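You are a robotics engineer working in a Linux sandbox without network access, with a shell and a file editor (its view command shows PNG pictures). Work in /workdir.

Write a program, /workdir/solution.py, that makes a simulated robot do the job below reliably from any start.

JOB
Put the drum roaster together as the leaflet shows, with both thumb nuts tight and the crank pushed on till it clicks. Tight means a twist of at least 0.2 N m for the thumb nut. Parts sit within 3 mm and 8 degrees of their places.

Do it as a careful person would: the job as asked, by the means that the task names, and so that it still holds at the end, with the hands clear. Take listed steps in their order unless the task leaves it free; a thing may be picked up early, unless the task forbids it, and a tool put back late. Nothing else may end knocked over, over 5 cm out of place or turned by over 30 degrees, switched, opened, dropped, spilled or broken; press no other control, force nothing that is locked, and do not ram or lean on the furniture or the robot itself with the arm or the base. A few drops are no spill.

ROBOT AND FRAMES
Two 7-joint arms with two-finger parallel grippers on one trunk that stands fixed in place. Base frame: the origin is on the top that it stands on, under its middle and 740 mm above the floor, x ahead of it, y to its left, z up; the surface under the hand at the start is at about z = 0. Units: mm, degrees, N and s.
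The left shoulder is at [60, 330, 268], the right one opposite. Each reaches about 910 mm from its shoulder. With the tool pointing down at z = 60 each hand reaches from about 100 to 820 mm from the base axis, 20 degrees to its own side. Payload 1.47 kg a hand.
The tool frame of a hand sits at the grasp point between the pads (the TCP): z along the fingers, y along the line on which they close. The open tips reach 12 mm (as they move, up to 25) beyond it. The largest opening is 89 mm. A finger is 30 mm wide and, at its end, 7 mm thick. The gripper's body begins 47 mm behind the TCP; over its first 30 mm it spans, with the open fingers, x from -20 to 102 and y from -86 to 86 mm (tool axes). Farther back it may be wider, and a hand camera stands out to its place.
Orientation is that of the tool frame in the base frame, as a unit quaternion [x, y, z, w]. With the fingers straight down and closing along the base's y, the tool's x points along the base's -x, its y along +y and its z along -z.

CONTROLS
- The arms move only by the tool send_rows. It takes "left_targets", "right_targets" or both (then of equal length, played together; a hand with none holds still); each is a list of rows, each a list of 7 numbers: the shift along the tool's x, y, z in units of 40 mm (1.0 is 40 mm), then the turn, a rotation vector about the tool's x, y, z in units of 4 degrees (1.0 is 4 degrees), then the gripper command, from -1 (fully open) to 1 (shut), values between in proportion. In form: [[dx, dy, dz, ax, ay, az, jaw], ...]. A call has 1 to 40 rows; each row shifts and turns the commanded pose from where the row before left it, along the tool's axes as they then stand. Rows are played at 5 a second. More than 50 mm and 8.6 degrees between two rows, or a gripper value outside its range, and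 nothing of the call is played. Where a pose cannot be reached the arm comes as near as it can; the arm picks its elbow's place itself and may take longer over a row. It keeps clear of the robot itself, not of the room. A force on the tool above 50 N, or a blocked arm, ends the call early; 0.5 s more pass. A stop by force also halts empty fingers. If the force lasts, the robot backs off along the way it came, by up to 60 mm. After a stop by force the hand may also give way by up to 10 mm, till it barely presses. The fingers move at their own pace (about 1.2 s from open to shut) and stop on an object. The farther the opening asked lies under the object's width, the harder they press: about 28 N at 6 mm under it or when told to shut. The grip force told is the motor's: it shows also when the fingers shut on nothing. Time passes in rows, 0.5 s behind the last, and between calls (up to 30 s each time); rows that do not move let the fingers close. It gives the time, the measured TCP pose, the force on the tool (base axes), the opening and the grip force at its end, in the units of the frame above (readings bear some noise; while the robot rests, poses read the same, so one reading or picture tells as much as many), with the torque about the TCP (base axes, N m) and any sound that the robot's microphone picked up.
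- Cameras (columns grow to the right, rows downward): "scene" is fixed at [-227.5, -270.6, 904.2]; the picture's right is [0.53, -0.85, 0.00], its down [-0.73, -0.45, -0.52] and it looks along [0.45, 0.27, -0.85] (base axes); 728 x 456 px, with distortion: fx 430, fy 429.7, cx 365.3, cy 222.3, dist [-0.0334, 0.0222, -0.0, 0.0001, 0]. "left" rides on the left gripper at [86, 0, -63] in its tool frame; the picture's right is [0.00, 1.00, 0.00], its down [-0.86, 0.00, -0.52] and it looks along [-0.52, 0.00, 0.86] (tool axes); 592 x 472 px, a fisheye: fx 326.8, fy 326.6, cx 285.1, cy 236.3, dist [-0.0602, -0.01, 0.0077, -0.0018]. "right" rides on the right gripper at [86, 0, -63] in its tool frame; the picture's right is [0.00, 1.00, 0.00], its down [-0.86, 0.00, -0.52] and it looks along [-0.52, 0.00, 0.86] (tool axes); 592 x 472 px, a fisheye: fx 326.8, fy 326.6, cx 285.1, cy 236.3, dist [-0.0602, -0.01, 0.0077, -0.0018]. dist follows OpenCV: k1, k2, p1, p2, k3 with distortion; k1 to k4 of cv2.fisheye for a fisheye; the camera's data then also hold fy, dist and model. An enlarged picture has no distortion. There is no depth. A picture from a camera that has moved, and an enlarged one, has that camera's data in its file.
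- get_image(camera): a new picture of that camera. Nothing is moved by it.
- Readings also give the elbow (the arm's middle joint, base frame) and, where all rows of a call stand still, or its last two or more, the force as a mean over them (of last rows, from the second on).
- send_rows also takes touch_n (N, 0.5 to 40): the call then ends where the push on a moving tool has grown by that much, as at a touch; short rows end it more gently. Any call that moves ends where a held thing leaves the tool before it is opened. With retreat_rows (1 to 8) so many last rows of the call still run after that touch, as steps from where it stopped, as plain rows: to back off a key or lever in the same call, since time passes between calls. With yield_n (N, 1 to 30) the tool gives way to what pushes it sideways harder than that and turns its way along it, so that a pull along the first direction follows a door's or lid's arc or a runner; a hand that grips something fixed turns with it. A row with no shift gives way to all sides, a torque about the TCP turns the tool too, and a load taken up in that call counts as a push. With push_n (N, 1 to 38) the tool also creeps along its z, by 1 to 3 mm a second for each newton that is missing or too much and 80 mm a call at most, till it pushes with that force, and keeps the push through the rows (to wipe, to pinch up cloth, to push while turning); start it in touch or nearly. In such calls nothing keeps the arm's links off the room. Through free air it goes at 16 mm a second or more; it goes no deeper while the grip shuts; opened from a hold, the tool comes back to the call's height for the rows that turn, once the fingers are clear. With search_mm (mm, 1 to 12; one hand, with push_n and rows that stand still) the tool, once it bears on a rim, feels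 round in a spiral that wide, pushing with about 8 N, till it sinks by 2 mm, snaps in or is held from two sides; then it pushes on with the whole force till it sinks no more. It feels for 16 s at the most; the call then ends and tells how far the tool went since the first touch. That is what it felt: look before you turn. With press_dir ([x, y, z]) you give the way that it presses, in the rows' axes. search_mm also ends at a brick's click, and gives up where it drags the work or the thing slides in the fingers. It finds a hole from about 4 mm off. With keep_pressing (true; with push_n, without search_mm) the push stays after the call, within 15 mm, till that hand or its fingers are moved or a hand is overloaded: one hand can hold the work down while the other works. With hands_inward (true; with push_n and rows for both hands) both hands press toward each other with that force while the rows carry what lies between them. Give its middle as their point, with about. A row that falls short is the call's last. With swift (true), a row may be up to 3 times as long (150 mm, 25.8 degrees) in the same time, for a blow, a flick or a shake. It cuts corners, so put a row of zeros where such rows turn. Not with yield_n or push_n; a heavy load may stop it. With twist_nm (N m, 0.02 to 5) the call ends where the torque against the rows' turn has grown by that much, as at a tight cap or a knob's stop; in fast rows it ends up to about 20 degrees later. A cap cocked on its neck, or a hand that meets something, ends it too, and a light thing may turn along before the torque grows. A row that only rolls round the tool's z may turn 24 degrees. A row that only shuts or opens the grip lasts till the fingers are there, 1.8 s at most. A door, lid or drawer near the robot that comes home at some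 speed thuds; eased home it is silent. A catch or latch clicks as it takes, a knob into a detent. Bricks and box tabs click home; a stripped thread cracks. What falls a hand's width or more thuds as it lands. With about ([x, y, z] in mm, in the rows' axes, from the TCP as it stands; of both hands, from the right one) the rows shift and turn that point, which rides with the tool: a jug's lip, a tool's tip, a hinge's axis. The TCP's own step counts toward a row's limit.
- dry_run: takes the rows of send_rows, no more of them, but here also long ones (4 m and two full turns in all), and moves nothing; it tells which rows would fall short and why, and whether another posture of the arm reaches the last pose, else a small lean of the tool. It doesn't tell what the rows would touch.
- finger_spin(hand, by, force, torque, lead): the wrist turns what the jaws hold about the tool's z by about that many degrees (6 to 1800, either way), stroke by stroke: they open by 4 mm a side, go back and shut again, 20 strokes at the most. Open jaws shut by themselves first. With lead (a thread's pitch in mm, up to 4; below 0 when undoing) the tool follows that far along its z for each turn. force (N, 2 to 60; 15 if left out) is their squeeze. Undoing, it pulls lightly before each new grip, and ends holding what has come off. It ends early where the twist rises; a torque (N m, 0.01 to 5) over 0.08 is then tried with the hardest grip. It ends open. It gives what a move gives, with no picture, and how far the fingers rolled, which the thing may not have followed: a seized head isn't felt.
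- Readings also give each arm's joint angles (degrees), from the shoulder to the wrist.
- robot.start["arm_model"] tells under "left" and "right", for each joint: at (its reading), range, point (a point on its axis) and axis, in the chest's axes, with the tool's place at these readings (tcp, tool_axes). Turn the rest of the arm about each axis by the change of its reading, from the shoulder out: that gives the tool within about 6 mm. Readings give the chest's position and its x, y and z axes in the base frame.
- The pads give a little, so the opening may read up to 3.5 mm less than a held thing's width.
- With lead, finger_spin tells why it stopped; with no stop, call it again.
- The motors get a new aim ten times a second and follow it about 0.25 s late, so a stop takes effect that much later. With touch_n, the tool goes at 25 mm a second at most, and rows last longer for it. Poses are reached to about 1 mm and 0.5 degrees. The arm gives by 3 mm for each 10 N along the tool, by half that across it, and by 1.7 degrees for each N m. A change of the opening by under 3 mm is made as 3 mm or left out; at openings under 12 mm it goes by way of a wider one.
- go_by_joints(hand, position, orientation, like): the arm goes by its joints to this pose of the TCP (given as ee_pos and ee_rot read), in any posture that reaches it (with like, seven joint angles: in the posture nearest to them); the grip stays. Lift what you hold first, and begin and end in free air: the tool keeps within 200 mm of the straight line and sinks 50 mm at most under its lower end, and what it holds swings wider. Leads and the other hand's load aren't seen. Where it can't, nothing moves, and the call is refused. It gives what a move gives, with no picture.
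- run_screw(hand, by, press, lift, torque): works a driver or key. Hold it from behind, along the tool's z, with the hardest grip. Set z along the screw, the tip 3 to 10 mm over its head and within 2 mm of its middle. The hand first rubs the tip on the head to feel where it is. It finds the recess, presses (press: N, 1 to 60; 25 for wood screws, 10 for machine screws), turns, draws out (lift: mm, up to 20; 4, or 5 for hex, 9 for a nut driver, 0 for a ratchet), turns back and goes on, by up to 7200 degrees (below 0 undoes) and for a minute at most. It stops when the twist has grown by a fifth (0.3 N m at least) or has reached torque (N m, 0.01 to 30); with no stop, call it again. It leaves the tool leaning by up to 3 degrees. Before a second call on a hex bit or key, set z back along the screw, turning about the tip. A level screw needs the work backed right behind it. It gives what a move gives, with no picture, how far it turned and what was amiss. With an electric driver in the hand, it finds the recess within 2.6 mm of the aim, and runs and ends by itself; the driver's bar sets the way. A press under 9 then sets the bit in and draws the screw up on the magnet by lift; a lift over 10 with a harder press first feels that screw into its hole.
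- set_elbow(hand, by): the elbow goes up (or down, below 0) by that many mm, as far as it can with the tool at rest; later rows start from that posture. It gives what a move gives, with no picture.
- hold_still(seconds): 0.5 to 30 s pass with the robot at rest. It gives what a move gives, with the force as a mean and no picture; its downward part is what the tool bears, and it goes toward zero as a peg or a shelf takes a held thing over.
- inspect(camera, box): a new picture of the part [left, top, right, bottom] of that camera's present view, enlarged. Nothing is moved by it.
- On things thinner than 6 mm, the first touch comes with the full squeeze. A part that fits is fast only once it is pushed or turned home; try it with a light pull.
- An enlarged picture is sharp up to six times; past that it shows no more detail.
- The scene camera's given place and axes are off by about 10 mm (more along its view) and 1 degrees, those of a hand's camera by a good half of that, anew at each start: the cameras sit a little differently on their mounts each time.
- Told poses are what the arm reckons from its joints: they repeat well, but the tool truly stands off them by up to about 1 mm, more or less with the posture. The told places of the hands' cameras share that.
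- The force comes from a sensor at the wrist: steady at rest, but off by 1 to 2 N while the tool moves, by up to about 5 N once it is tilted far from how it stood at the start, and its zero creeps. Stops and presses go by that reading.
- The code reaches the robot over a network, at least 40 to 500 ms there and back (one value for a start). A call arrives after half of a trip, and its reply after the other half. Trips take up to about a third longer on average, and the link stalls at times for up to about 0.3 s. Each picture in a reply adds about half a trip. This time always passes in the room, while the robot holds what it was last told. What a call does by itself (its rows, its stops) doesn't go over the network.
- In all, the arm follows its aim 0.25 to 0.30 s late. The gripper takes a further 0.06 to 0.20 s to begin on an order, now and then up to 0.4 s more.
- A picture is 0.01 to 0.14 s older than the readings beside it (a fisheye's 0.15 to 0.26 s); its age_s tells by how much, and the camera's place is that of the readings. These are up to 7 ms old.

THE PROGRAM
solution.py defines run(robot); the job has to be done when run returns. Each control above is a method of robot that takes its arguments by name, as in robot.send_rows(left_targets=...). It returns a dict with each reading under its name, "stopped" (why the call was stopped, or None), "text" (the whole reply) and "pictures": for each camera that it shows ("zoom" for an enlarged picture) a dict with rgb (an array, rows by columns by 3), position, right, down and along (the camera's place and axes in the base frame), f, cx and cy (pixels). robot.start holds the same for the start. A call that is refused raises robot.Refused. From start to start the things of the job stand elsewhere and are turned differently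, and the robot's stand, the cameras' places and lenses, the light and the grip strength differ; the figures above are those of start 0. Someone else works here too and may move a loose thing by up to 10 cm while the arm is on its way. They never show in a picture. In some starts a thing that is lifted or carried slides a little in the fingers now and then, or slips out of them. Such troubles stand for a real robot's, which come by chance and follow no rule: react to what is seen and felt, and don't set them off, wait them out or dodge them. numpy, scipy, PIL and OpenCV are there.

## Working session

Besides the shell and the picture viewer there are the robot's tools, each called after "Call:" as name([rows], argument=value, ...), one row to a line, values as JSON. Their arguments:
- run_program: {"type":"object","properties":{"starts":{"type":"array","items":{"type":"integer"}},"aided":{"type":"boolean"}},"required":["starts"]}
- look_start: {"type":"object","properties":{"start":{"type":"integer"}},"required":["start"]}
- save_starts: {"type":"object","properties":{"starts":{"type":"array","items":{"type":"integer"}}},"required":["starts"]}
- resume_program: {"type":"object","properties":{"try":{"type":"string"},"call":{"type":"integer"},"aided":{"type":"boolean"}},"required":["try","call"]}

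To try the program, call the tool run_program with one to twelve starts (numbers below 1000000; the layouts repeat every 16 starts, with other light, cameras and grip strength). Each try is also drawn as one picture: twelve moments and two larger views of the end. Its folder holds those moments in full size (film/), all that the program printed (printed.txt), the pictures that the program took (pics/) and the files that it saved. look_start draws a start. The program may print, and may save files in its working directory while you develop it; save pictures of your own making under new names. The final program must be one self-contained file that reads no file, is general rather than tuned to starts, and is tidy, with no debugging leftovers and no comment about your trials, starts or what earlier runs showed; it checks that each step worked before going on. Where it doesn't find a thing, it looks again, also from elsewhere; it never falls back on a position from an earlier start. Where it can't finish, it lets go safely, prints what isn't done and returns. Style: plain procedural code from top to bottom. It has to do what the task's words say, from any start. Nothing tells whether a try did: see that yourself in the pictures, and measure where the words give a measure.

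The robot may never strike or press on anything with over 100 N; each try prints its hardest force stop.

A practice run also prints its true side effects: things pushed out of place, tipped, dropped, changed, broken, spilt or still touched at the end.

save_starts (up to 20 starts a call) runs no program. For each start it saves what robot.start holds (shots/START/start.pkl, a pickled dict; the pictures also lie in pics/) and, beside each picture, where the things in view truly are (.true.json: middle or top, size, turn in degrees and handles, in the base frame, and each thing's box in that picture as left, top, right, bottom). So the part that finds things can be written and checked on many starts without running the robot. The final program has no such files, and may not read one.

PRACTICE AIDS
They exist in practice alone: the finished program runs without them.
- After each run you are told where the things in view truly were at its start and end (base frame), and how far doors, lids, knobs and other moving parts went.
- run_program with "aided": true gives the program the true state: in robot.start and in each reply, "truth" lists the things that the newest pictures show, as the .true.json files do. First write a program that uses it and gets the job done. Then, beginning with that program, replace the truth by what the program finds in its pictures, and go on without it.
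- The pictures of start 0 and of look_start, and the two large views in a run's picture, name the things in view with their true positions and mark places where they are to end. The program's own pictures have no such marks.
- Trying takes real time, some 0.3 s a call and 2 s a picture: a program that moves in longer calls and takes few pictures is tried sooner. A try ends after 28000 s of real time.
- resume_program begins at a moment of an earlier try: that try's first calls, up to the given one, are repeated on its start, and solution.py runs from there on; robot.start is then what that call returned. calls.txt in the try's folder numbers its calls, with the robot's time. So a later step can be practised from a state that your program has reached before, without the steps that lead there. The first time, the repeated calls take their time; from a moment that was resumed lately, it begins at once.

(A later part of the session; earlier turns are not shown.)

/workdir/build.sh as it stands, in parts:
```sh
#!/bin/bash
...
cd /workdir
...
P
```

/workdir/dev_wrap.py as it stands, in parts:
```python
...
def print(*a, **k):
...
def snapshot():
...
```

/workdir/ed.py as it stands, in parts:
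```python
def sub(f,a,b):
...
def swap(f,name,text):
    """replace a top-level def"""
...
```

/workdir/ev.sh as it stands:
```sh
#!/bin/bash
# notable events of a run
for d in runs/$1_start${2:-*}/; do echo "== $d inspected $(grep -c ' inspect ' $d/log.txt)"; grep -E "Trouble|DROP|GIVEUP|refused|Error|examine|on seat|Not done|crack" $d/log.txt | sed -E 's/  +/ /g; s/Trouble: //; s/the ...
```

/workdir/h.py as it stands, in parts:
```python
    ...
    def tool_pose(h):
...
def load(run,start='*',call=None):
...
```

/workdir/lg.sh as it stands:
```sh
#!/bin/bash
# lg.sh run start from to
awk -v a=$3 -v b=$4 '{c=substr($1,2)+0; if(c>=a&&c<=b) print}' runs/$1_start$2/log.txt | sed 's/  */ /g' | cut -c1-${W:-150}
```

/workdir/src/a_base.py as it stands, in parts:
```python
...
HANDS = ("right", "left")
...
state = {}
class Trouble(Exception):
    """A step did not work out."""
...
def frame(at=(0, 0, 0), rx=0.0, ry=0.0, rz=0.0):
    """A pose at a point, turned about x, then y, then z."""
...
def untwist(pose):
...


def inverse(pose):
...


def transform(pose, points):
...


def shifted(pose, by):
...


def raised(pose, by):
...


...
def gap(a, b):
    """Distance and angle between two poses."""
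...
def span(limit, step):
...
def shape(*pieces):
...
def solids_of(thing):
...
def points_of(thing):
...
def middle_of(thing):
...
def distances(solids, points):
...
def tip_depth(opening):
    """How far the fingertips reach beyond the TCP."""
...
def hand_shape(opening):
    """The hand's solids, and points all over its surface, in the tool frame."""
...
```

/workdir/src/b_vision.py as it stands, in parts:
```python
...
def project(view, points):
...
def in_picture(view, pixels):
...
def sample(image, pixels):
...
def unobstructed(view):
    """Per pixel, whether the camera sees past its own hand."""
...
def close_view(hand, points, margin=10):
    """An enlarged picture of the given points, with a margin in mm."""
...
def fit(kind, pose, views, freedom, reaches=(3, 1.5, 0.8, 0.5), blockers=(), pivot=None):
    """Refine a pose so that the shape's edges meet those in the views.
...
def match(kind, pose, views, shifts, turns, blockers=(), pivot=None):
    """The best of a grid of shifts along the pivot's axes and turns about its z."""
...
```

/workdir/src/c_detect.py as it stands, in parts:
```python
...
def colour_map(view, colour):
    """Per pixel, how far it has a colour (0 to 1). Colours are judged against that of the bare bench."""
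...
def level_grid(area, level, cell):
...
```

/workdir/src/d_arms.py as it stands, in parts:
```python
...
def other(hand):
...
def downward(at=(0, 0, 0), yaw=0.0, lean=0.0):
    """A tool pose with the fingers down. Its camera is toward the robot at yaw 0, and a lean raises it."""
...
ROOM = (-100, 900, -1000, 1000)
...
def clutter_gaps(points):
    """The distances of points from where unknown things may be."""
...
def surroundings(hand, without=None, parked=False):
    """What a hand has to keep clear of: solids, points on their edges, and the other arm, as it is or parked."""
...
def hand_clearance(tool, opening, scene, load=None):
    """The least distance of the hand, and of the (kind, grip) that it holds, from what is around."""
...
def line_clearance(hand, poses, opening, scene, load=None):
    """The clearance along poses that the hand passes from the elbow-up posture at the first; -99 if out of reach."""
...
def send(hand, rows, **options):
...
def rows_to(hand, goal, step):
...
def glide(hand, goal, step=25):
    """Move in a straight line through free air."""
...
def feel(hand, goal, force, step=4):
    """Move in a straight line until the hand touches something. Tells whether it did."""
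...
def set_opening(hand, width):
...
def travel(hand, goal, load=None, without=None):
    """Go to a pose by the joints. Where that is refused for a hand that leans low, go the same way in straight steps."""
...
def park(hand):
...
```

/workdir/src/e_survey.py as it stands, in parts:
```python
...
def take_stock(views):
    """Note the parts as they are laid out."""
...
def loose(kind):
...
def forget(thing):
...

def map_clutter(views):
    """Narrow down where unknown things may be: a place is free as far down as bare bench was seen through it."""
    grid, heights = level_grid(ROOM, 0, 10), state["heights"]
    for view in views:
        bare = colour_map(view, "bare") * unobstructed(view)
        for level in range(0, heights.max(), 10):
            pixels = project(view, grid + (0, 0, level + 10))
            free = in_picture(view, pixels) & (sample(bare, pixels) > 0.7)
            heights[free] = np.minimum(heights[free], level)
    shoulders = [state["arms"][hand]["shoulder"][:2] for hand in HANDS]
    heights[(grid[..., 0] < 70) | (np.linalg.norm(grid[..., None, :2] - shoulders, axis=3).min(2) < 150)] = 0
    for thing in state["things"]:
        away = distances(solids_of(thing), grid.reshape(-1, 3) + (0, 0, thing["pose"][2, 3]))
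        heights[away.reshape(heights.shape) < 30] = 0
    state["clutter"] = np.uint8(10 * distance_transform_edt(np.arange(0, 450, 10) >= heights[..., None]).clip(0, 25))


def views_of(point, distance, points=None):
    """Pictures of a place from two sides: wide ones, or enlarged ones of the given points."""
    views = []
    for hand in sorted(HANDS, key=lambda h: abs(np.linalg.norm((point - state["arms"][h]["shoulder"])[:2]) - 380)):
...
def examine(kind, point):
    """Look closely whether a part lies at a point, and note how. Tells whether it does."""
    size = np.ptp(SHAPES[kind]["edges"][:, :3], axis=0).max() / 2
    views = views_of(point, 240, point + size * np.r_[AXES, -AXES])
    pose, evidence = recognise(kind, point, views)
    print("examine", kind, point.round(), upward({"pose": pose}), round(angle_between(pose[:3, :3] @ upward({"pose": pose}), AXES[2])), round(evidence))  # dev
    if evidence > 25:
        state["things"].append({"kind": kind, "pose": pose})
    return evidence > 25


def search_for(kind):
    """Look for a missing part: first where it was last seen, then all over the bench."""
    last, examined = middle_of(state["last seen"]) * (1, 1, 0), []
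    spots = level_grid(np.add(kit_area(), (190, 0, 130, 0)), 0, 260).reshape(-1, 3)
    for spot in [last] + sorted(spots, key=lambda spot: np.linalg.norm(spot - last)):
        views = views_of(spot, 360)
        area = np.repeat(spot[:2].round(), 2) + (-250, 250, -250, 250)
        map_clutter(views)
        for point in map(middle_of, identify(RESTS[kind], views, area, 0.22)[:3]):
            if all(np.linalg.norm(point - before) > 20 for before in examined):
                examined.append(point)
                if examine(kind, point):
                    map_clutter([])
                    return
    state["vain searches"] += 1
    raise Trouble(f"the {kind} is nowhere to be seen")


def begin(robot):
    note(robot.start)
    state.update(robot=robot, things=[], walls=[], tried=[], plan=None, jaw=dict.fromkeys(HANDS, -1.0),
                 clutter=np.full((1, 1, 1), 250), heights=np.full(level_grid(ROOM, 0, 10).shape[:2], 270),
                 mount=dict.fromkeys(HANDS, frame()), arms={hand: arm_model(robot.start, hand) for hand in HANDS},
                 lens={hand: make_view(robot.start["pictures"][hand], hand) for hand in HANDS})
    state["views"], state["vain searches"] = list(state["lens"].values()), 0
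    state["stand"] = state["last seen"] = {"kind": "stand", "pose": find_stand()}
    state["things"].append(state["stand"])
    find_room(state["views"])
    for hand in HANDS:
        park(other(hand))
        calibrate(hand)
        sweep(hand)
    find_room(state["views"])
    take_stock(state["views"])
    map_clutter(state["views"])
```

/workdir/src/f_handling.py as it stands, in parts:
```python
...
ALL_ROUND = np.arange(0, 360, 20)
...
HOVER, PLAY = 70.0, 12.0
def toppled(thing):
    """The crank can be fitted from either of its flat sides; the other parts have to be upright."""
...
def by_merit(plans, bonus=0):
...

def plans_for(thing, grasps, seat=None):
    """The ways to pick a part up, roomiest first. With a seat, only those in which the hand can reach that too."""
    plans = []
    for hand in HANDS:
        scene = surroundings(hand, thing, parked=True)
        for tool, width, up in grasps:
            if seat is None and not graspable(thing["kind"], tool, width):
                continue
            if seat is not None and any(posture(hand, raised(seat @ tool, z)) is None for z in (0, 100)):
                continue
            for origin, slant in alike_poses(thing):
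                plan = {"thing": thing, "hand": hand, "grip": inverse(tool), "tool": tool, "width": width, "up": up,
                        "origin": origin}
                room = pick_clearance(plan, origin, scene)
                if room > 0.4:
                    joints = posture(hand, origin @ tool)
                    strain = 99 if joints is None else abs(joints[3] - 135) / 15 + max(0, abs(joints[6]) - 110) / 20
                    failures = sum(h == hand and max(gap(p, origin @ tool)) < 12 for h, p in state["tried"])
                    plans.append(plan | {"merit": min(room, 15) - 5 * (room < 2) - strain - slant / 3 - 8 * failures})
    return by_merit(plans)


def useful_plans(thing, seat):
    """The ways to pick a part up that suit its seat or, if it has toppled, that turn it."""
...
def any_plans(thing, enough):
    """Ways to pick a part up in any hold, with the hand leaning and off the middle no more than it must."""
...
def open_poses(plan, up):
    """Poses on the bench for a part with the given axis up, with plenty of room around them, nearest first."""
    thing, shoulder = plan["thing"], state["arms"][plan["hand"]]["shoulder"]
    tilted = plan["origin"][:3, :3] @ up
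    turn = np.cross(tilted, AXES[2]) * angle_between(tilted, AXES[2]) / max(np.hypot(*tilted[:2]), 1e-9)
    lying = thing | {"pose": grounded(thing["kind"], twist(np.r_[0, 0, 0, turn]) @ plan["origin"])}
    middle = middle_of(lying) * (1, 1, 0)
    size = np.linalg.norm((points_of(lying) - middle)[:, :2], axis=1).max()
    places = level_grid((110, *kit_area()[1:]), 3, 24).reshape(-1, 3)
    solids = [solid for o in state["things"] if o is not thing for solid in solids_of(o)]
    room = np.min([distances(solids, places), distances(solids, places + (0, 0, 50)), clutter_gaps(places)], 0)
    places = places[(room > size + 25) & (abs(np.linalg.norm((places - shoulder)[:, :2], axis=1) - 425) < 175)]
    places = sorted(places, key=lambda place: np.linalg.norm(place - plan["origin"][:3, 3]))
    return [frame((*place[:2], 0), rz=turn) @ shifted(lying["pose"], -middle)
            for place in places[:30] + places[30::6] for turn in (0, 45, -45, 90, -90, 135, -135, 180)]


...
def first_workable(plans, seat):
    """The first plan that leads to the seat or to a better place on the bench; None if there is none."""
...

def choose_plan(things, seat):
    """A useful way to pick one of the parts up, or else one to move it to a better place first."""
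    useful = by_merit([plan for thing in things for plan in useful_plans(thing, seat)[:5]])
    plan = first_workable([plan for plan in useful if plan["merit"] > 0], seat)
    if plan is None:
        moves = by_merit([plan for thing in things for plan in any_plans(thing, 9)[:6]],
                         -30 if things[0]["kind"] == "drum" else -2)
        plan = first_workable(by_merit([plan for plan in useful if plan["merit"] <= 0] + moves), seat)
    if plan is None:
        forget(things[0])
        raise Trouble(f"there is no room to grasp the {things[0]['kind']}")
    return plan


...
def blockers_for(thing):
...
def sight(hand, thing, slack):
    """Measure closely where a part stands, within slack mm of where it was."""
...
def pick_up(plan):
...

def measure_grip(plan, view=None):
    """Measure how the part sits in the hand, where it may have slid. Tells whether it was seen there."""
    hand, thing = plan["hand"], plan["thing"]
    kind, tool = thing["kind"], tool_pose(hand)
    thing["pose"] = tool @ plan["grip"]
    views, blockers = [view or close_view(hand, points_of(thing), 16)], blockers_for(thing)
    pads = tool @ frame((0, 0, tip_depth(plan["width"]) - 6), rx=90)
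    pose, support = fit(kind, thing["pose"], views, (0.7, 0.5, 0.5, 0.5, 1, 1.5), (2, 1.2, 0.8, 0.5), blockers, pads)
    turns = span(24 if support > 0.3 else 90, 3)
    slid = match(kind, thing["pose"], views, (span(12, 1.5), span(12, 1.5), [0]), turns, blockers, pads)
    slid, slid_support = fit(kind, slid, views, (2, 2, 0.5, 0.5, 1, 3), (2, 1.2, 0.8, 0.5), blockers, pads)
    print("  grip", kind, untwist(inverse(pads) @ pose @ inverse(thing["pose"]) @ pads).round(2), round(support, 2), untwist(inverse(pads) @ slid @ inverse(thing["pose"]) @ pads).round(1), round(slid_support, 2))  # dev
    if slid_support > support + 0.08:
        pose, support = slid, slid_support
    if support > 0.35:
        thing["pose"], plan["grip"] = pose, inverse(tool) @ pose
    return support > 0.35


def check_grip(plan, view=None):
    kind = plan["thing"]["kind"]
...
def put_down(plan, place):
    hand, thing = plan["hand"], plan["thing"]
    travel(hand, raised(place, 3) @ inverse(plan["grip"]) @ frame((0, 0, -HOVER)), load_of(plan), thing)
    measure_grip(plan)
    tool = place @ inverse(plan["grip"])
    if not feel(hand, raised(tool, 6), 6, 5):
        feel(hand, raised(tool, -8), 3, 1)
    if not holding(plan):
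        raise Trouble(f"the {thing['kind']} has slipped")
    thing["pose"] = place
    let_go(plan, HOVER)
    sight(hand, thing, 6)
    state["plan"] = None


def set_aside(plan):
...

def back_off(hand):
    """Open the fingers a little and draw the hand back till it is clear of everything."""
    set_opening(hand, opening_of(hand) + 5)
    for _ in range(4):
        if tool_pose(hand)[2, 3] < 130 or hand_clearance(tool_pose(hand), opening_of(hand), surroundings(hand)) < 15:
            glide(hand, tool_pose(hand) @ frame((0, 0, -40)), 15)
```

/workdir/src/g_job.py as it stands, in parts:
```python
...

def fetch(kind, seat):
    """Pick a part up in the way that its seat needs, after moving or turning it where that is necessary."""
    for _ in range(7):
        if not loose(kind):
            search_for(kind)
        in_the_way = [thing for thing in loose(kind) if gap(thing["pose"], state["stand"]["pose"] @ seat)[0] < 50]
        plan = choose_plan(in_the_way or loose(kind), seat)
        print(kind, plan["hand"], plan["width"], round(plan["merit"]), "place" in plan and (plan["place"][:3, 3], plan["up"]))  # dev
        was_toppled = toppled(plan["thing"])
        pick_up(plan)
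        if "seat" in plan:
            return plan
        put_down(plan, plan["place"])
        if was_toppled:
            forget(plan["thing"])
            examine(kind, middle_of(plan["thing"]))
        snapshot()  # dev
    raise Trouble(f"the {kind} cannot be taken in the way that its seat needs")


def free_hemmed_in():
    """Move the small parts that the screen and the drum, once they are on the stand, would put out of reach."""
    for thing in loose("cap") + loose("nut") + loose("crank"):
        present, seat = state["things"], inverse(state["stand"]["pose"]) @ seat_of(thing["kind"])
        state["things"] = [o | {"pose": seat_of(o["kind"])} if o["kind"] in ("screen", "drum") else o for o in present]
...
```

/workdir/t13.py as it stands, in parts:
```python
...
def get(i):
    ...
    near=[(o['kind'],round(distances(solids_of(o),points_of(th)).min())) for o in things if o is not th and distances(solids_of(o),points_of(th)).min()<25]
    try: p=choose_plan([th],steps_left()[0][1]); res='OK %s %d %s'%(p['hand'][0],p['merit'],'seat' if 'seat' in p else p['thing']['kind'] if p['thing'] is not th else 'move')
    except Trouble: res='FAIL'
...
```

View /workdir/runs/028_start46/film.png

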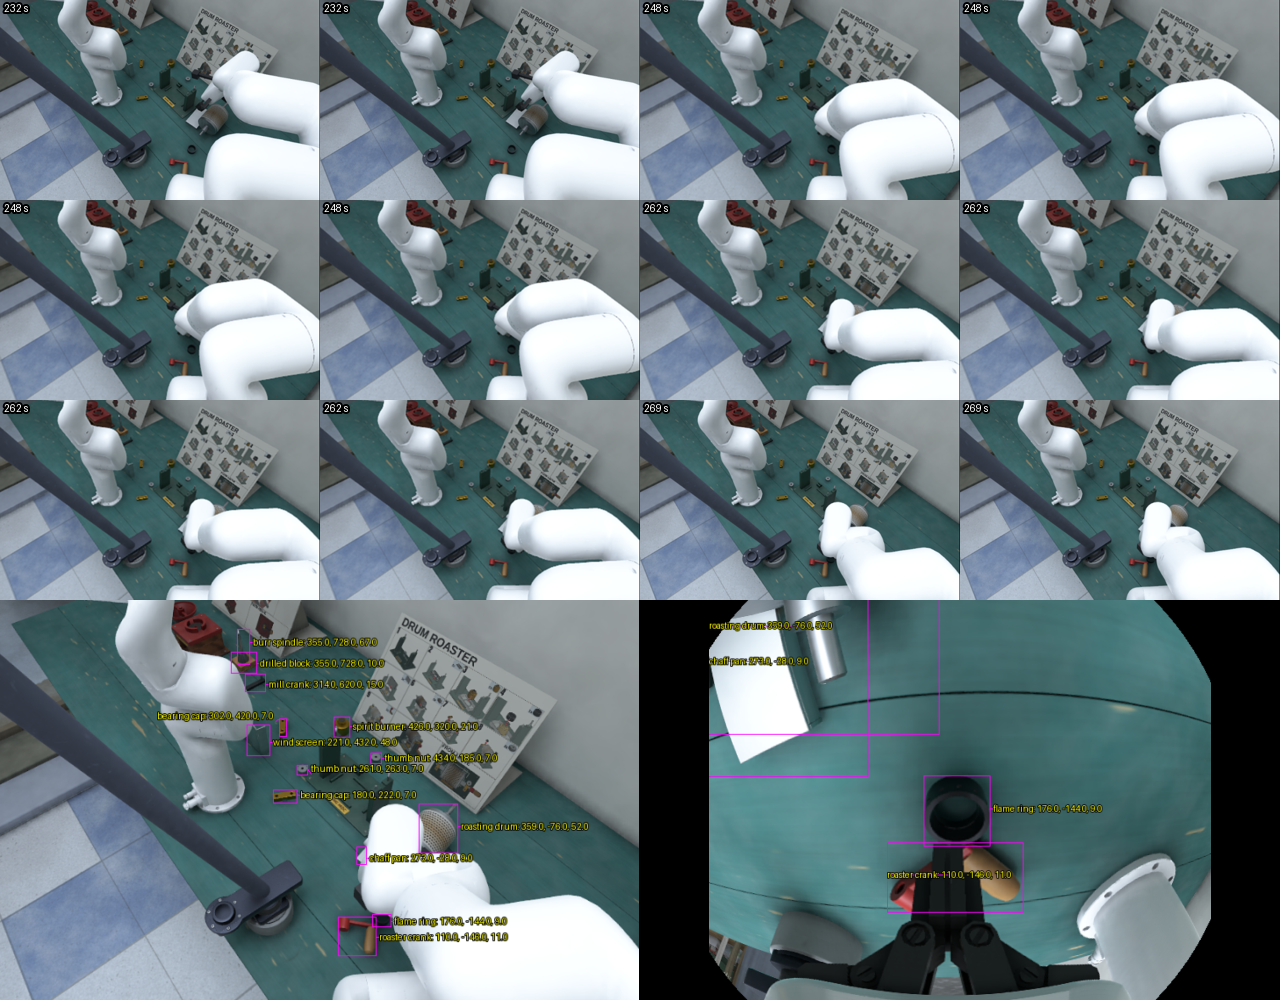

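```bash
cd /workdir && python - <<'P'
from ed import *
f='src/f_handling.py'
swap(f,'choose_plan','''
def top_spots(thing):
    """A few level spots on top of a part, spread all over it."""
    points = points_of(thing)
    (x0, y0, _), (x1, y1, top) = points.min(0), points.max(0)
    spots = level_grid((x0 - 3, x1 + 4, y0 - 3, y1 + 4), 0, 2)
    for level in np.arange(top % 1 + 0.6, top):
        inside = distances(solids_of(thing), (spots * (1, 1, 0) + (0, 0, level)).reshape(-1, 3)) < 0
        spots[inside.reshape(spots.shape[:2]), 2] = level
    spots = spots[(spots[..., 2] > 0) & (cv2.morphologyEx(spots[..., 2], cv2.MORPH_GRADIENT, np.ones((3, 3))) < 1.5)]
    chosen = list(np.linalg.norm(spots - middle_of(thing) - (0, 0, 100), axis=1).argsort()[:1])
    while chosen and cdist(spots, spots[chosen]).min(1).max() > 8 + 2 * len(chosen):
        chosen.append(cdist(spots, spots[chosen]).min(1).argmax())
    return spots[chosen]


def slides(thing, scene):
    """The level shifts that take a part into the open without a collision, each with the room that it gains."""
    def depth(shift):
        moved = thing | {"pose": shifted(thing["pose"], shift + (0, 0, 1.5))}
        return min(0, distances(scene["solids"], points_of(moved)).min(), distances(solids_of(moved), scene["points"]).min())

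    def openness(shift):
        column = middle_of(thing) + shift + [(0, 0, z) for z in (0, 40, 90)]
        return np.minimum(distances(scene["solids"], column), clutter_gaps(column)).clip(0, 80).mean()

    shifts = [transform(frame(rz=turn), (length, 0, 0)) for length in (30, 60, 100) for turn in range(0, 360, 15)]
    return [(shift, openness(shift) - openness(0 * shift)) for shift in shifts
            if all(depth(share * shift) > depth(0 * shift) - 1.5 for share in np.linspace(0, 1, 15))]


def drag_plans(thing):
    """Ways to slide a part out of a nook under the tips of the shut fingers."""
    plans, spots, back = [], top_spots(thing), frame((0, 0, -HOVER))
    for hand in HANDS:
        scene = surroundings(hand, thing, parked=True)
        best_slides = sorted(slides(thing, scene), key=lambda slide: -slide[1])
        for spot, yaw, lean in itertools.product(spots, ALL_ROUND, (0, 15, -15, 30, -30, 45, 60)):
            tool = downward(spot, yaw, lean) @ frame((15 * np.sign(lean), 0, -tip_depth(0)))
            if hand_clearance(tool, 0, scene) < 2 or line_clearance(hand, [tool @ back, tool], 0, scene) < 2:
                continue
            for shift, gain in best_slides:
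                way = [shifted(tool, share * shift) for share in np.linspace(0, 1, 6)]
                if gain > 8 and all(hand_clearance(pose, 0, scene) > 2 for pose in way[:0:-1]):
                    room = line_clearance(hand, [tool @ back, *way, way[-1] @ back], 0, scene)
                    if room > 2:
                        plans.append({"thing": thing, "hand": hand, "press": tool, "slide": shift,
                                      "merit": min(room, 8) + gain / 8 - abs(lean) / 20 - 8 * failures(hand, tool)})
                        break
    return by_merit(plans)


def choose_plan(things, seat):
    """A useful way to pick one of the parts up, or else one to move it to a better place first."""
    useful = by_merit([plan for thing in things for plan in useful_plans(thing, seat)[:5]])
    plan, is_drum = first_workable([plan for plan in useful if plan["merit"] > 0], seat), things[0]["kind"] == "drum"
    if plan is None:
        moves = by_merit([plan for thing in things for plan in any_plans(thing, 9)[:6]], -30 if is_drum else -2)
        plan = first_workable(by_merit([plan for plan in useful if plan["merit"] <= 0] + moves), seat)
    if not is_drum and (plan is None or plan["merit"] < -14):
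        plan = (by_merit([drag for thing in things for drag in drag_plans(thing)]) + [plan])[0]
    if plan is None:
        forget(things[0])
        raise Trouble(f"there is no room to grasp the {things[0]['kind']}")
    return plan
''')
sub(f,'''                    failures = sum(h == hand and max(gap(p, origin @ tool)) < 12 for h, p in state["tried"])
                    plans.append(plan | {"merit": min(room, 15) - 5 * (room < 2) - strain - slant / 3 - 8 * failures})
''','''                    risk = 5 * (room < 2) + slant / 3 + 8 * failures(hand, origin @ tool)
                    plans.append(plan | {"merit": min(room, 15) - strain - risk})
''')
sub(f,'''def plans_for(''','''def failures(hand, tool):
    return sum(tried_hand == hand and max(gap(tried, tool)) < 12 for tried_hand, tried in state["tried"])


def plans_for(''')
sub(f,'''def back_off(hand):''','''def drag(plan):
    hand, thing, tool = plan["hand"], plan["thing"], plan["press"]
    state["tried"].append((hand, tool))
    park(other(hand))
    set_opening(hand, 0)
    travel(hand, tool @ frame((0, 0, -HOVER)))
    state["plan"] = plan
    if not (feel(hand, raised(tool, 4), 5, 5) or feel(hand, raised(tool, -8), 2.5, 1)) or gap(tool_pose(hand), tool)[0] > 8:
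        raise Trouble(f"the fingers did not get to the {thing['kind']}")
    send(hand, rows_to(hand, shifted(tool_pose(hand), plan["slide"]), 3), push_n=4, press_dir=(-tool[2, :3]).tolist())
    thing["pose"] = shifted(thing["pose"], plan["slide"])
    glide(hand, raised(tool_pose(hand), 6), 3)
    back_off(hand)
    state["plan"] = None


def back_off(hand):''')
swap('src/g_job.py','fetch','''
def fetch(kind, seat):
    """Pick a part up in the way that its seat needs, after moving or turning it where that is necessary."""
    for _ in range(8):
        if not loose(kind):
            search_for(kind)
        in_the_way = [thing for thing in loose(kind) if gap(thing["pose"], state["stand"]["pose"] @ seat)[0] < 50]
        plan = choose_plan(in_the_way or loose(kind), seat)
        print("PLAN", kind, plan["hand"], plan.get("width"), round(plan["merit"]), "place" in plan and (plan["place"][:3, 3], plan["up"]), plan.get("slide"))  # dev
        unsure = toppled(plan["thing"]) or "slide" in plan
        if "slide" in plan:
            drag(plan)
        else:
            pick_up(plan)
            if "seat" in plan:
                return plan
            put_down(plan, plan["place"])
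        if unsure:
            forget(plan["thing"])
            if not examine(kind, middle_of(plan["thing"])):
                search_for(kind)
        snapshot()  # dev
    raise Trouble(f"the {kind} cannot be taken in the way that its seat needs")
''')
P
sed -i "s/'seat' if 'seat' in p else/'seat' if 'seat' in p else 'drag %s'%p['slide'].round() if 'slide' in p else/" t13.py
export OMP_NUM_THREADS=1; (python t13.py "[33,213,78,106,108,140,230]" > /tmp/a.txt 2>&1 &) ; python t13.py "[82,114,264,266,81,231,67]" > /tmp/b.txt 2>&1; python - <<'P'
exec(open('h.py').read()); load(25,46,125); th=state['last seen']; state['things'].append(th); t=time.time(); p=choose_plan([th],frame()); print(p['hand'],p['merit'],p['slide'],untwist(p['press']),top_spots(th),time.time()-t)
P
cat /tmp/a.txt /tmp/b.txt | sed 's/  */ /g'
```

```text
left 11.046206328468589 [-96.59 -25.88   0.  ] [269.54  -5.17  41.8  137.89 115.7   -0.  ] [[325.54 -17.17  17.  ]
 [269.54  -5.17  17.  ]
 [367.54  20.83  17.  ]
 [379.54 -29.17  17.  ]
 [287.54 -53.17  17.  ]
 [335.54  12.83  17.  ]
 [301.54   2.83  17.  ]
 [349.54 -37.17  17.  ]
 [357.54  -7.17  17.  ]
 [317.54 -45.17  17.  ]
 [293.54 -25.17  17.  ]] 24.37543535232544
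33 OK l 9 drag [71. 71. 0.] burner [1 0 0] S [-107 -83 15] W [276 113] [('stand', 4), ('screen', 1)] trunk 173 11s
213 FAIL burner [1 0 0] S [-91 -3 22] W [367 42] [('stand', 1), ('pan', 13)] trunk 263 10s
78 OK l 11 drag [ 0. 100. 0.] cap [ 0 0 -1] S [-91 41 7] W [400 -82] [('stand', 0), ('screen', 7), ('pan', 21)] trunk 295 17s
106 FAIL cap [0 0 1] S [-58 -46 7] W [308 -46] [('stand', 0), ('pan', 8), ('burner', 18)] trunk 217 26s
108 FAIL cap [ 0 0 -1] S [ 58 -46 7] W [ 317 -163] [('stand', 0), ('pan', 7), ('burner', 18)] trunk 219 15s
140 FAIL cap [1 0 0] S [105 2 8] W [ 322 -165] [('stand', 0)] trunk 214 22s
82 OK r 12 drag [-97. 26. 0.] nut [1 0 0] S [-43 -57 12] W [ 298 -122] [('stand', 0), ('pan', 15), ('burner', 17)] trunk 205 17s
114 FAIL nut [1 0 0] S [-410 -203 6] W [123 292] [] trunk 3 4s
264 OK l 7 drag [26. 97. 0.] nut [ 0 0 -1] S [-37 83 1] W [405 86] [('stand', 0), ('screen', 14)] trunk 313 21s
266 OK r 5 drag [ 26. -97. 0.] nut [1 0 0] S [35 82 6] W [411 14] [('stand', 1), ('screen', 13)] trunk 320 7s
81 OK r 11 drag [-97. 26. 0.] nut [1 0 0] S [ 2 -70 6] W [ 281 -165] [('stand', 1), ('burner', 17)] trunk 189 10s
231 FAIL nut [ 0 0 -1] S [-621 125 1] W [502 571] [] trunk 423 7s
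67 OK r 10 drag [16. 58. 0.] ring [1 0 0] S [234 -90 11] W [ 241 -395] [('crank', 1)] trunk 108 10s
```

```bash
cd /workdir && python - <<'P'
from ed import *
f='src/f_handling.py'
sub(f,'''        for spot, yaw, lean in itertools.product(spots, ALL_ROUND, (0, 15, -15, 30, -30, 45, 60)):
            tool = downward(spot, yaw, lean) @ frame((15 * np.sign(lean), 0, -tip_depth(0)))
''','''        for spot, yaw, (lean, roll) in itertools.product(spots, ALL_ROUND, slants):
            low_corner = np.sign([lean, -roll]) * (15, 7)
            tool = downward(spot, yaw, lean) @ frame(rx=roll) @ frame((*low_corner, -tip_depth(0)))
''')
sub(f,'''    plans, spots, back = [], top_spots(thing), frame((0, 0, -HOVER))
''','''    plans, spots, back = [], top_spots(thing), frame((0, 0, -HOVER))
    slants = [(lean, 0) for lean in (0, 15, -15, 30, -30, 45, 60)] + list(itertools.product((-20, 5, 30), (-38, 38)))
''')
P
export OMP_NUM_THREADS=1; (python t13.py "[106,108,140]" > /tmp/a.txt 2>&1 &) ; python t13.py "[114,213,230]" > /tmp/b.txt 2>&1; python - <<'P'
exec(open('h.py').read()); load(24,42,268); th=state['last seen']; state['things'].append(th); t=time.time()
for l,r in ((20,38),(-20,-38)): T=downward((0,0,0),0,l)@frame(rx=r)@frame((*(np.sign([l,-r])*(15,7)),-24.8)); print(transform(T,hand_shape(0)['skin'])[:,2].min())
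print(len(slides(th,surroundings('left',th))), [round(g) for s,g in slides(th,surroundings('left',th))]); p=choose_plan([th],frame()); print(p['hand'],p['merit'],p['slide'],untwist(p['press']),time.time()-t)
P
cat /tmp/a.txt /tmp/b.txt | sed 's/  */ /g'; R=025_start46:125 ./build.sh
```

```text
-0.10260604299769938
-0.10260604299770293
0 []
106 OK r 10 drag [-60. 0. 0.] cap [0 0 1] S [-58 -46 7] W [308 -46] [('stand', 0), ('pan', 8), ('burner', 18)] trunk 217 45s
108 OK r 10 drag [-97. 26. 0.] cap [ 0 0 -1] S [ 58 -46 7] W [ 317 -163] [('stand', 0), ('pan', 7), ('burner', 18)] trunk 219 27s
230 OK r 9 drag [ 26. -97. 0.] cap [0 0 1] S [53 91 1] W [ 461 -103] [('stand', 1), ('screen', 15)] trunk 361 20s
114 OK l 8 drag [ 26. -97. 0.] nut [1 0 0] S [-410 -203 6] W [123 292] [] trunk 3 10s
213 FAIL burner [1 0 0] S [-91 -3 22] W [367 42] [('stand', 1), ('pan', 13)] trunk 263 11s
230 OK r 10 drag [ 26. -97. 0.] cap [0 0 1] S [53 91 1] W [ 461 -103] [('stand', 1), ('screen', 15)] trunk 361 24s
2027 linesTraceback (most recent call last):
  File "<stdin>", line 3, in <module>
  File "/workdir/src/f_handling.py", line 274, in choose_plan
    raise Trouble(f"there is no room to grasp the {things[0]['kind']}")
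Trouble: there is no room to grasp the screen
```

Call:
resume_program(try="025_start46", call=125, aided=true)

```text
start 46: the program ran to its end; ended at 1952 s after 657 calls; force stops 0; side effects: none; picture: runs/029_start46/film.png
truly, at the start (base frame, mm): chaff pan middle [124.0, 46.0, 9.0], turned 37.0 degrees; spirit burner middle [426.0, 320.0, 21.0], turned -5.0 degrees; flame ring middle [203.0, -117.0, 9.0], turned 148.0 degrees; wind screen middle [221.0, 432.0, 48.0], turned 86.0 degrees; roasting drum middle [359.0, -75.0, 52.0], turned -77.0 degrees; bearing cap middle [302.0, 420.0, 7.0], turned -34.0 degrees; bearing cap middle [180.0, 222.0, 7.0], turned -114.0 degrees; thumb nut middle [261.0, 263.0, 7.0], turned -132.0 degrees; thumb nut middle [434.0, 185.0, 7.0], turned -15.0 degrees; roaster crank middle [110.0, -146.0, 11.0], turned -45.0 degrees; leaflet middle [590.0, 135.0, 133.0], turned -84.0 degrees; drum rest middle [351.0, -77.0, 6.0], turned -77.0 degrees
truly, at the end (base frame, mm): chaff pan middle [319.0, 134.0, 15.0], turned 94.0 degrees; spirit burner middle [319.0, 134.0, 30.0], turned 128.0 degrees; flame ring middle [320.0, 134.0, 51.0], turned 100.0 degrees; wind screen middle [363.0, 136.0, 54.0], turned -86.0 degrees; roasting drum middle [320.0, 127.0, 125.0], turned 4.0 degrees; bearing cap middle [313.0, 220.0, 132.0], turned 94.0 degrees; bearing cap middle [325.0, 49.0, 132.0], turned 94.0 degrees; thumb nut middle [331.0, 220.0, 146.0], turned -11.0 degrees; thumb nut middle [342.0, 51.0, 146.0], turned -179.0 degrees; roaster crank middle [330.0, 5.0, 98.0], turned 4.0 degrees; burr spindle middle [355.0, 728.0, 67.0], turned -86.0 degrees; mill crank middle [311.0, 632.0, 15.0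], turned 14.0 degrees; wooden crank grip middle [192.0, 612.0, 19.0], turned -86.0 degrees; drilled block middle [355.0, 728.0, 10.0], turned -86.0 degrees; grounds drawer middle [212.0, 709.0, 22.0], turned -86.0 degrees; drum rest middle [350.0, -82.0, 6.0], turned -73.0 degrees
```

```bash
cd /workdir && ./ev.sh 029; grep -E "PLAN|push_n': 4" runs/029_start46/log.txt | sed 's/  */ /g' | cut -c1-200
```

```text
== runs/029_start46/ inspected 9
[140 267] examine pan [325. -16. 9.] [ 0. 0. -1.] 0 122
[162 350] examine pan [228. -43. 8.] [ 0. 0. -1.] 0 144
[189 428] examine pan [158. -22. 8.] [ 0. 0. -1.] 0 178
[210 484] the pan is not where it was.
[226 524] examine pan [309. 569. 9.] [ 0. 0. -1.] 6 156
[237 554] ! go_by_joints refused it found no way there
[258 598] examine pan [303. 578. 55.] [1. 0. 0.] 0 124
[288 662] examine pan [351. 577. 8.] [0. 0. 1.] 0 410
[312 712] the pan has slipped.
[324 733] on seat pan [ 0.58 1.05 -0.48 0.12 0.11 -0. ] 0.89
[488 1018] ! go_by_joints refused it found no way there
[495 1033] SLIP was stopped
[512 1067] examine cap [317. 358. 6.] [0. 0. 1.] 0 65
[665 1697] SLIP was stopped
[690 1751] examine crank [241. -32. 11.] [0. 0. 1.] 4 156
[700 1780] SLIP did not get through
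[720 1821] examine crank [364. 233. 17.] [ 0. 0. -1.] 3 -10
[730 1850] examine crank [206. 42. 9.] [ 0. 0. -1.] 2 113
[140 267] PLAN pan left None 11 False [-96.59 -25.88 0. ]
[150 326] . send l 34 {'push_n': 4, 'press_dir': [1.224646799147353e-16, -0.0, 0.9999999999999998]} [172.1, -29.9, 41.8] F [1.3, -0.1, 3.3] T [0.04, 0.0, 0.01] w 0.0 
[162 350] PLAN pan left 58 1 (array([158. , -21.45, 17.6 ]), array([ 0., 0., -1.])) None
[189 428] PLAN pan left 58 14 (array([328.38, 522.08, 54.7 ]), array([ 1., -0., -0.])) None
[226 524] PLAN pan left 58 10 (array([309.77, 574.42, 54.7 ]), array([-1., 0., 0.])) None
[258 598] PLAN pan left 58 17 (array([350. , 578.55, 0. ]), array([-0., -0., 1.])) None
[288 662] PLAN pan left 50 14 False None
[324 733] PLAN burner left 42 14 False None
[350 778] PLAN ring left 34.8 15 False None
[376 820] PLAN screen left 2.6 11 (array([326.2 , 554.43, 0. ]), array([0., 0., 1.])) None
[397 861] PLAN screen left 2.6 14 False None
[420 898] PLAN drum right 22 15 False None
[449 948] PLAN cap left 54 13 False None
[474 993] PLAN cap left 54 3 (array([326. , 314.48, 0. ]), array([0., 0., 1.])) None
[512 1067] PLAN cap left 54 13 False None
[537 1119] PLAN nut left 25 3 (array([326. , 314.11, 0. ]), array([0., 0., 1.])) None
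[558 1170] PLAN nut left 25 13 False None
[586 1375] PLAN nut left 25 2 (array([422. , 265.82, 0. ]), array([0., 0., 1.])) None
[606 1421] PLAN nut left 25 11 False None
[634 1640] PLAN crank left 22 9 (array([ 153.8 , -107.64, 10.95]), array([0., 0., 1.])) None
[653 1674] PLAN crank left 22 15 False None
[690 1751] PLAN crank left 22 14 False None
[730 1850] PLAN crank right 21 12 (array([143.25, 88.23, 10.95]), array([ 0., 0., -1.])) None
[749 1895] PLAN crank right 22 15 False None
```

```bash
cd /workdir && W=190 ./lg.sh 029 46 198 210 | grep -v "send . 2 "; W=190 ./lg.sh 029 46 238 246 | grep -v "send . 2 "
```

```text
[198 461] held chaff pan [-22.4 -0.6 34.6 180. ] [158. -22. 17.]
[198 461] . send l 4 [167.5, -57.5, 35.7] F [0.1, -0.5, -0.8] T [0.02, 0.02, -0.02] w 58.0 
[199 463] . send l 7 [177.7, -91.3, 87.3] F [0.6, -0.3, -0.4] T [-0.03, 0.07, 0.02] w 58.0 
[200 463] grip pan [ 0.01 -0.58 -0.21 -0.03 0.4 -0. ] 0.88 [ 1.2 10.4 0.1 -0.2 0.7 -21. ] 0.76
[201 466] . go_b l 0 [329.7, 230.4, 340.0] F [-0.1, -0.5, -0.6] T [0.08, -0.04, 0.0] w 58.0 [ 20 -37 0 131 0 86 20] [ 20 -37 0 131 0 86 20]
[202 470] . go_b l 0 [347.6, 455.0, 269.8] F [0.7, -1.2, -0.5] T [0.01, 0.05, 0.03] w 58.0 [ 10 -17 4 140 -48 94 133] [ 12 -17 2 141 -49 94 134]
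[203 471] . go_b l 0 [347.5, 454.3, 129.0] F [0.9, -0.5, -0.5] T [-0.04, 0.07, 0.08] w 58.0 [ 8 2 3 146 -52 78 151] [ 11 1 0 147 -52 77 151]
[205 472] grip pan [-0.41 -0.07 0.22 0.02 -0.41 0.3 ] 0.46 [ 1.2 10.3 -0.1 0.1 -0.3 -20. ] 0.94
[206 476] . send l 14 {'touch_n': 6} [331.5, 509.5, 108.9] F [0.0, -1.2, -1.1] T [0.13, 0.02, -0.04] w 58.0 
[207 481] . send l 16 {'touch_n': 3} [332.4, 509.7, 97.2] F [0.8, -0.6, 0.1] T [0.0, 0.07, 0.03] w 58.0 stopped in row 16 (left hand): touch
[208 482] TRUTH chaff pan [310.0, 569.0, 14.0] -74.0 174
[208 482] TRUTH mill crank [312.0, 629.0, 15.0] 10.0 0
[208 482] . send l 3 [332.4, 509.8, 97.1] F [0.7, -0.6, -0.1] T [0.05, 0.09, 0.04] w 63.2 
[209 484] . send l 7 [344.3, 466.0, 150.7] F [0.6, -0.5, 0.0] T [0.02, 0.08, 0.03] w 63.2 
[210 484] sight pan [ 0. -7.39 -3.17 -0.07 -0.04 -0.01] 0.23
[210 484] Trouble: the pan is not where it was.
[210 484] SNAP
[238 558] . send l 7 [322.6, 564.9, 95.8] F [0.5, -0.9, -0.5] T [0.06, 0.05, -0.01] w 58.0 
[239 560] . send l 7 [332.6, 574.5, 95.5] F [0.8, -0.8, -0.5] T [0.04, 0.07, -0.01] w 58.0 
[240 562] . send l 7 [341.5, 578.4, 95.4] F [1.1, -0.4, -0.4] T [-0.02, 0.09, 0.03] w 58.0 
[241 564] . send l 7 [350.6, 576.7, 90.8] F [0.7, -0.5, -0.2] T [-0.04, 0.02, -0.01] w 58.0 
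[242 566] . send l 7 [358.6, 569.9, 84.5] F [0.8, -0.7, -0.4] T [-0.02, 0.02, -0.03] w 58.0 
[243 569] HELD chaff pan [ 31.4 -0.1 8. 101. ] [355. 581. 97.]
[243 569] . send l 7 [366.4, 557.1, 78.3] F [1.1, -0.2, -0.3] T [-0.06, 0.02, 0.02] w 58.0 
[244 571] . send l 7 [372.6, 542.3, 69.6] F [1.3, -0.5, -0.1] T [-0.05, -0.03, 0.0] w 58.0 
[246 572] grip pan [-0.23 -0.58 0.04 -0.07 0.34 0.17] 0.24 [ 0.6 0.9 0.3 0. -0. 4.7] 0.88
```

```bash
cd /workdir && python - <<'P'
from ed import *
f='src/f_handling.py'
swap(f,'measure_grip','''
def measure_grip(plan, view=None):
    """Measure how the part sits in the hand, where it may have slid. Tells whether it was seen there."""
    hand, thing = plan["hand"], plan["thing"]
    kind, tool = thing["kind"], tool_pose(hand)
    thing["pose"] = tool @ plan["grip"]
    views, blockers = [view or close_view(hand, points_of(thing), 16)], blockers_for(thing)
    pads = tool @ frame((0, 0, tip_depth(plan["width"]) - 6), rx=90)
    pose, support = fit(kind, thing["pose"], views, (0.7, 0.5, 0.5, 0.5, 1, 1.5), (2, 1.2, 0.8, 0.5), blockers, pads)
    for shift, turn in ((4.5, 9), (12, 24), (12, 90)):
        if support < (0.35 if turn == 90 else 0.8):
            slid = match(kind, thing["pose"], views, (span(shift, 1.5), span(shift, 1.5), [0]), span(turn, 3), blockers, pads)
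            slid, slid_support = fit(kind, slid, views, (2, 2, 0.5, 0.5, 1, 3), (2, 1.2, 0.8, 0.5), blockers, pads)
            if slid_support > support + 0.08:
                pose, support = slid, slid_support
    print("  grip", kind, untwist(inverse(pads) @ pose @ inverse(thing["pose"]) @ pads).round(2), round(support, 2))  # dev
    if support > 0.35:
        thing["pose"], plan["grip"] = pose, inverse(tool) @ pose
    return support > 0.35
''')
sub(f,'''    size = np.linalg.norm((points_of(lying) - middle)[:, :2], axis=1).max()
''','''    size = np.linalg.norm((points_of(lying) - middle) * (1, 1, 0.5 * toppled(lying)), axis=1).max()
''')
sub(f,'''    room = np.min([distances(solids, places), distances(solids, places + (0, 0, 50)), clutter_gaps(places)], 0)
''','''    bare = map_coordinates(10 * distance_transform_edt(state["heights"] == 0), (places[:, :2] - ROOM[::2]).T / 10, order=1)
    room = np.min([distances(solids, places), distances(solids, places + (0, 0, 50)), bare - 40], 0)
''')
sub(f,'''    sight(hand, thing, 6)
    state["plan"] = None
''','''    sight(hand, thing, 6)
    map_clutter([])
    state["plan"] = None
''')
f='src/e_survey.py'
swap(f,'map_clutter','''
def map_clutter(views):
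    """Narrow down where unknown things may be: a place is free as far down as bare bench was seen through it.

    Returns the heights that are left once the known things are taken out.
    """
    grid = level_grid(ROOM, 0, 10)
    for view in views:
        bare = colour_map(view, "bare") * unobstructed(view)
        for level in range(0, state["heights"].max(), 10):
            pixels = project(view, grid + (0, 0, level + 10))
            state["heights"][in_picture(view, pixels) & (sample(bare, pixels) > 0.7) & (state["heights"] > level)] = level
    heights, shoulders = state["heights"].copy(), [state["arms"][hand]["shoulder"][:2] for hand in HANDS]
    heights[(grid[..., 0] < 70) | (np.linalg.norm(grid[..., None, :2] - shoulders, axis=3).min(2) < 150)] = 0
    for thing in state["things"]:
        level = middle_of(thing)[2] if toppled(thing) else thing["pose"][2, 3]
        heights[distances(solids_of(thing), grid.reshape(-1, 3) + (0, 0, level)).reshape(heights.shape) < 30] = 0
    state["clutter"] = np.uint8(10 * distance_transform_edt(np.arange(0, 450, 10) >= heights[..., None]).clip(0, 25))
    return heights
''')
sub(f,'''    take_stock(state["views"])
    map_clutter(state["views"])''','''    take_stock(state["views"])
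    state["heights"] = map_clutter(state["views"])''')
sub(f,'''                if examine(kind, point):
                    map_clutter([])
                    return''','''                if examine(kind, point):
                    return''')
sub(f,'''        state["things"].append({"kind": kind, "pose": pose})
    return evidence''','''        state["things"].append({"kind": kind, "pose": pose})
        map_clutter([])
    return evidence''')
P
python - <<'P'
exec(open('h.py').read())
ims=[]
for r,s in [(25,39),(25,43),(25,44),(25,46),(25,47),(22,33),(22,34),(22,35)]:
    load(r,s,80); h=state['heights']; im=np.dstack([np.where(h>0,80+h*0.6,0)]*3).astype(np.uint8); im=cv2.resize(im,None,fx=2,fy=2,interpolation=0)
    for th in state['things']:
        for p in points_of(th): im[int((p[0]+100)/5),int((p[1]+1000)/5)]=(255,80,0)
    ims.append(np.ascontiguousarray(im[::-1,::-1]))
cv2.imwrite('v/a.png',np.vstack([np.hstack(ims[:4]),np.hstack(ims[4:])])[...,::-1])
P
```

```text
(no output)
```

View /workdir/v/a.png

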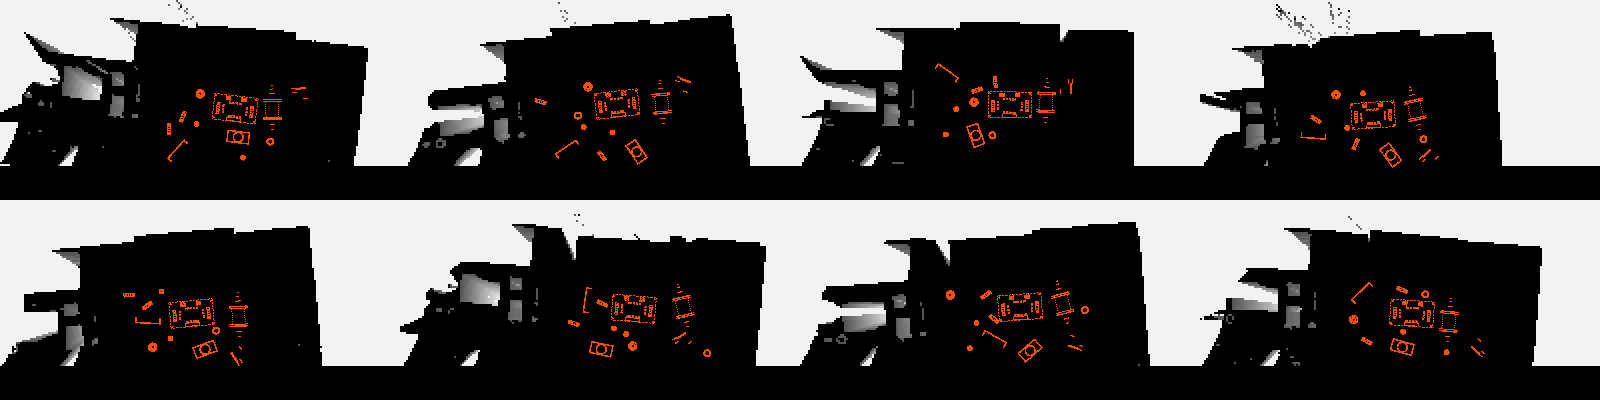

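```bash
cd /workdir && ./build.sh && cat > ok.py <<'P'
# end state of each start of a run, judged from the logs
import sys,glob,re
for d in sorted(glob.glob(f'runs/{sys.argv[1]}_start*/')):
    t=open(d+'log.txt').read()
    print(d[5:-1],'NOT DONE' if 'Not done' in t else 'CRASH' if 'Traceback' in t else 'done','lifts',t.count('PLAN'),'troubles',t.count('Trouble'),'leant',re.findall(r'leant on.*?N',t)[:2],'snap',t.count('heard: snap'))
P
```

```text
2033 lines
```

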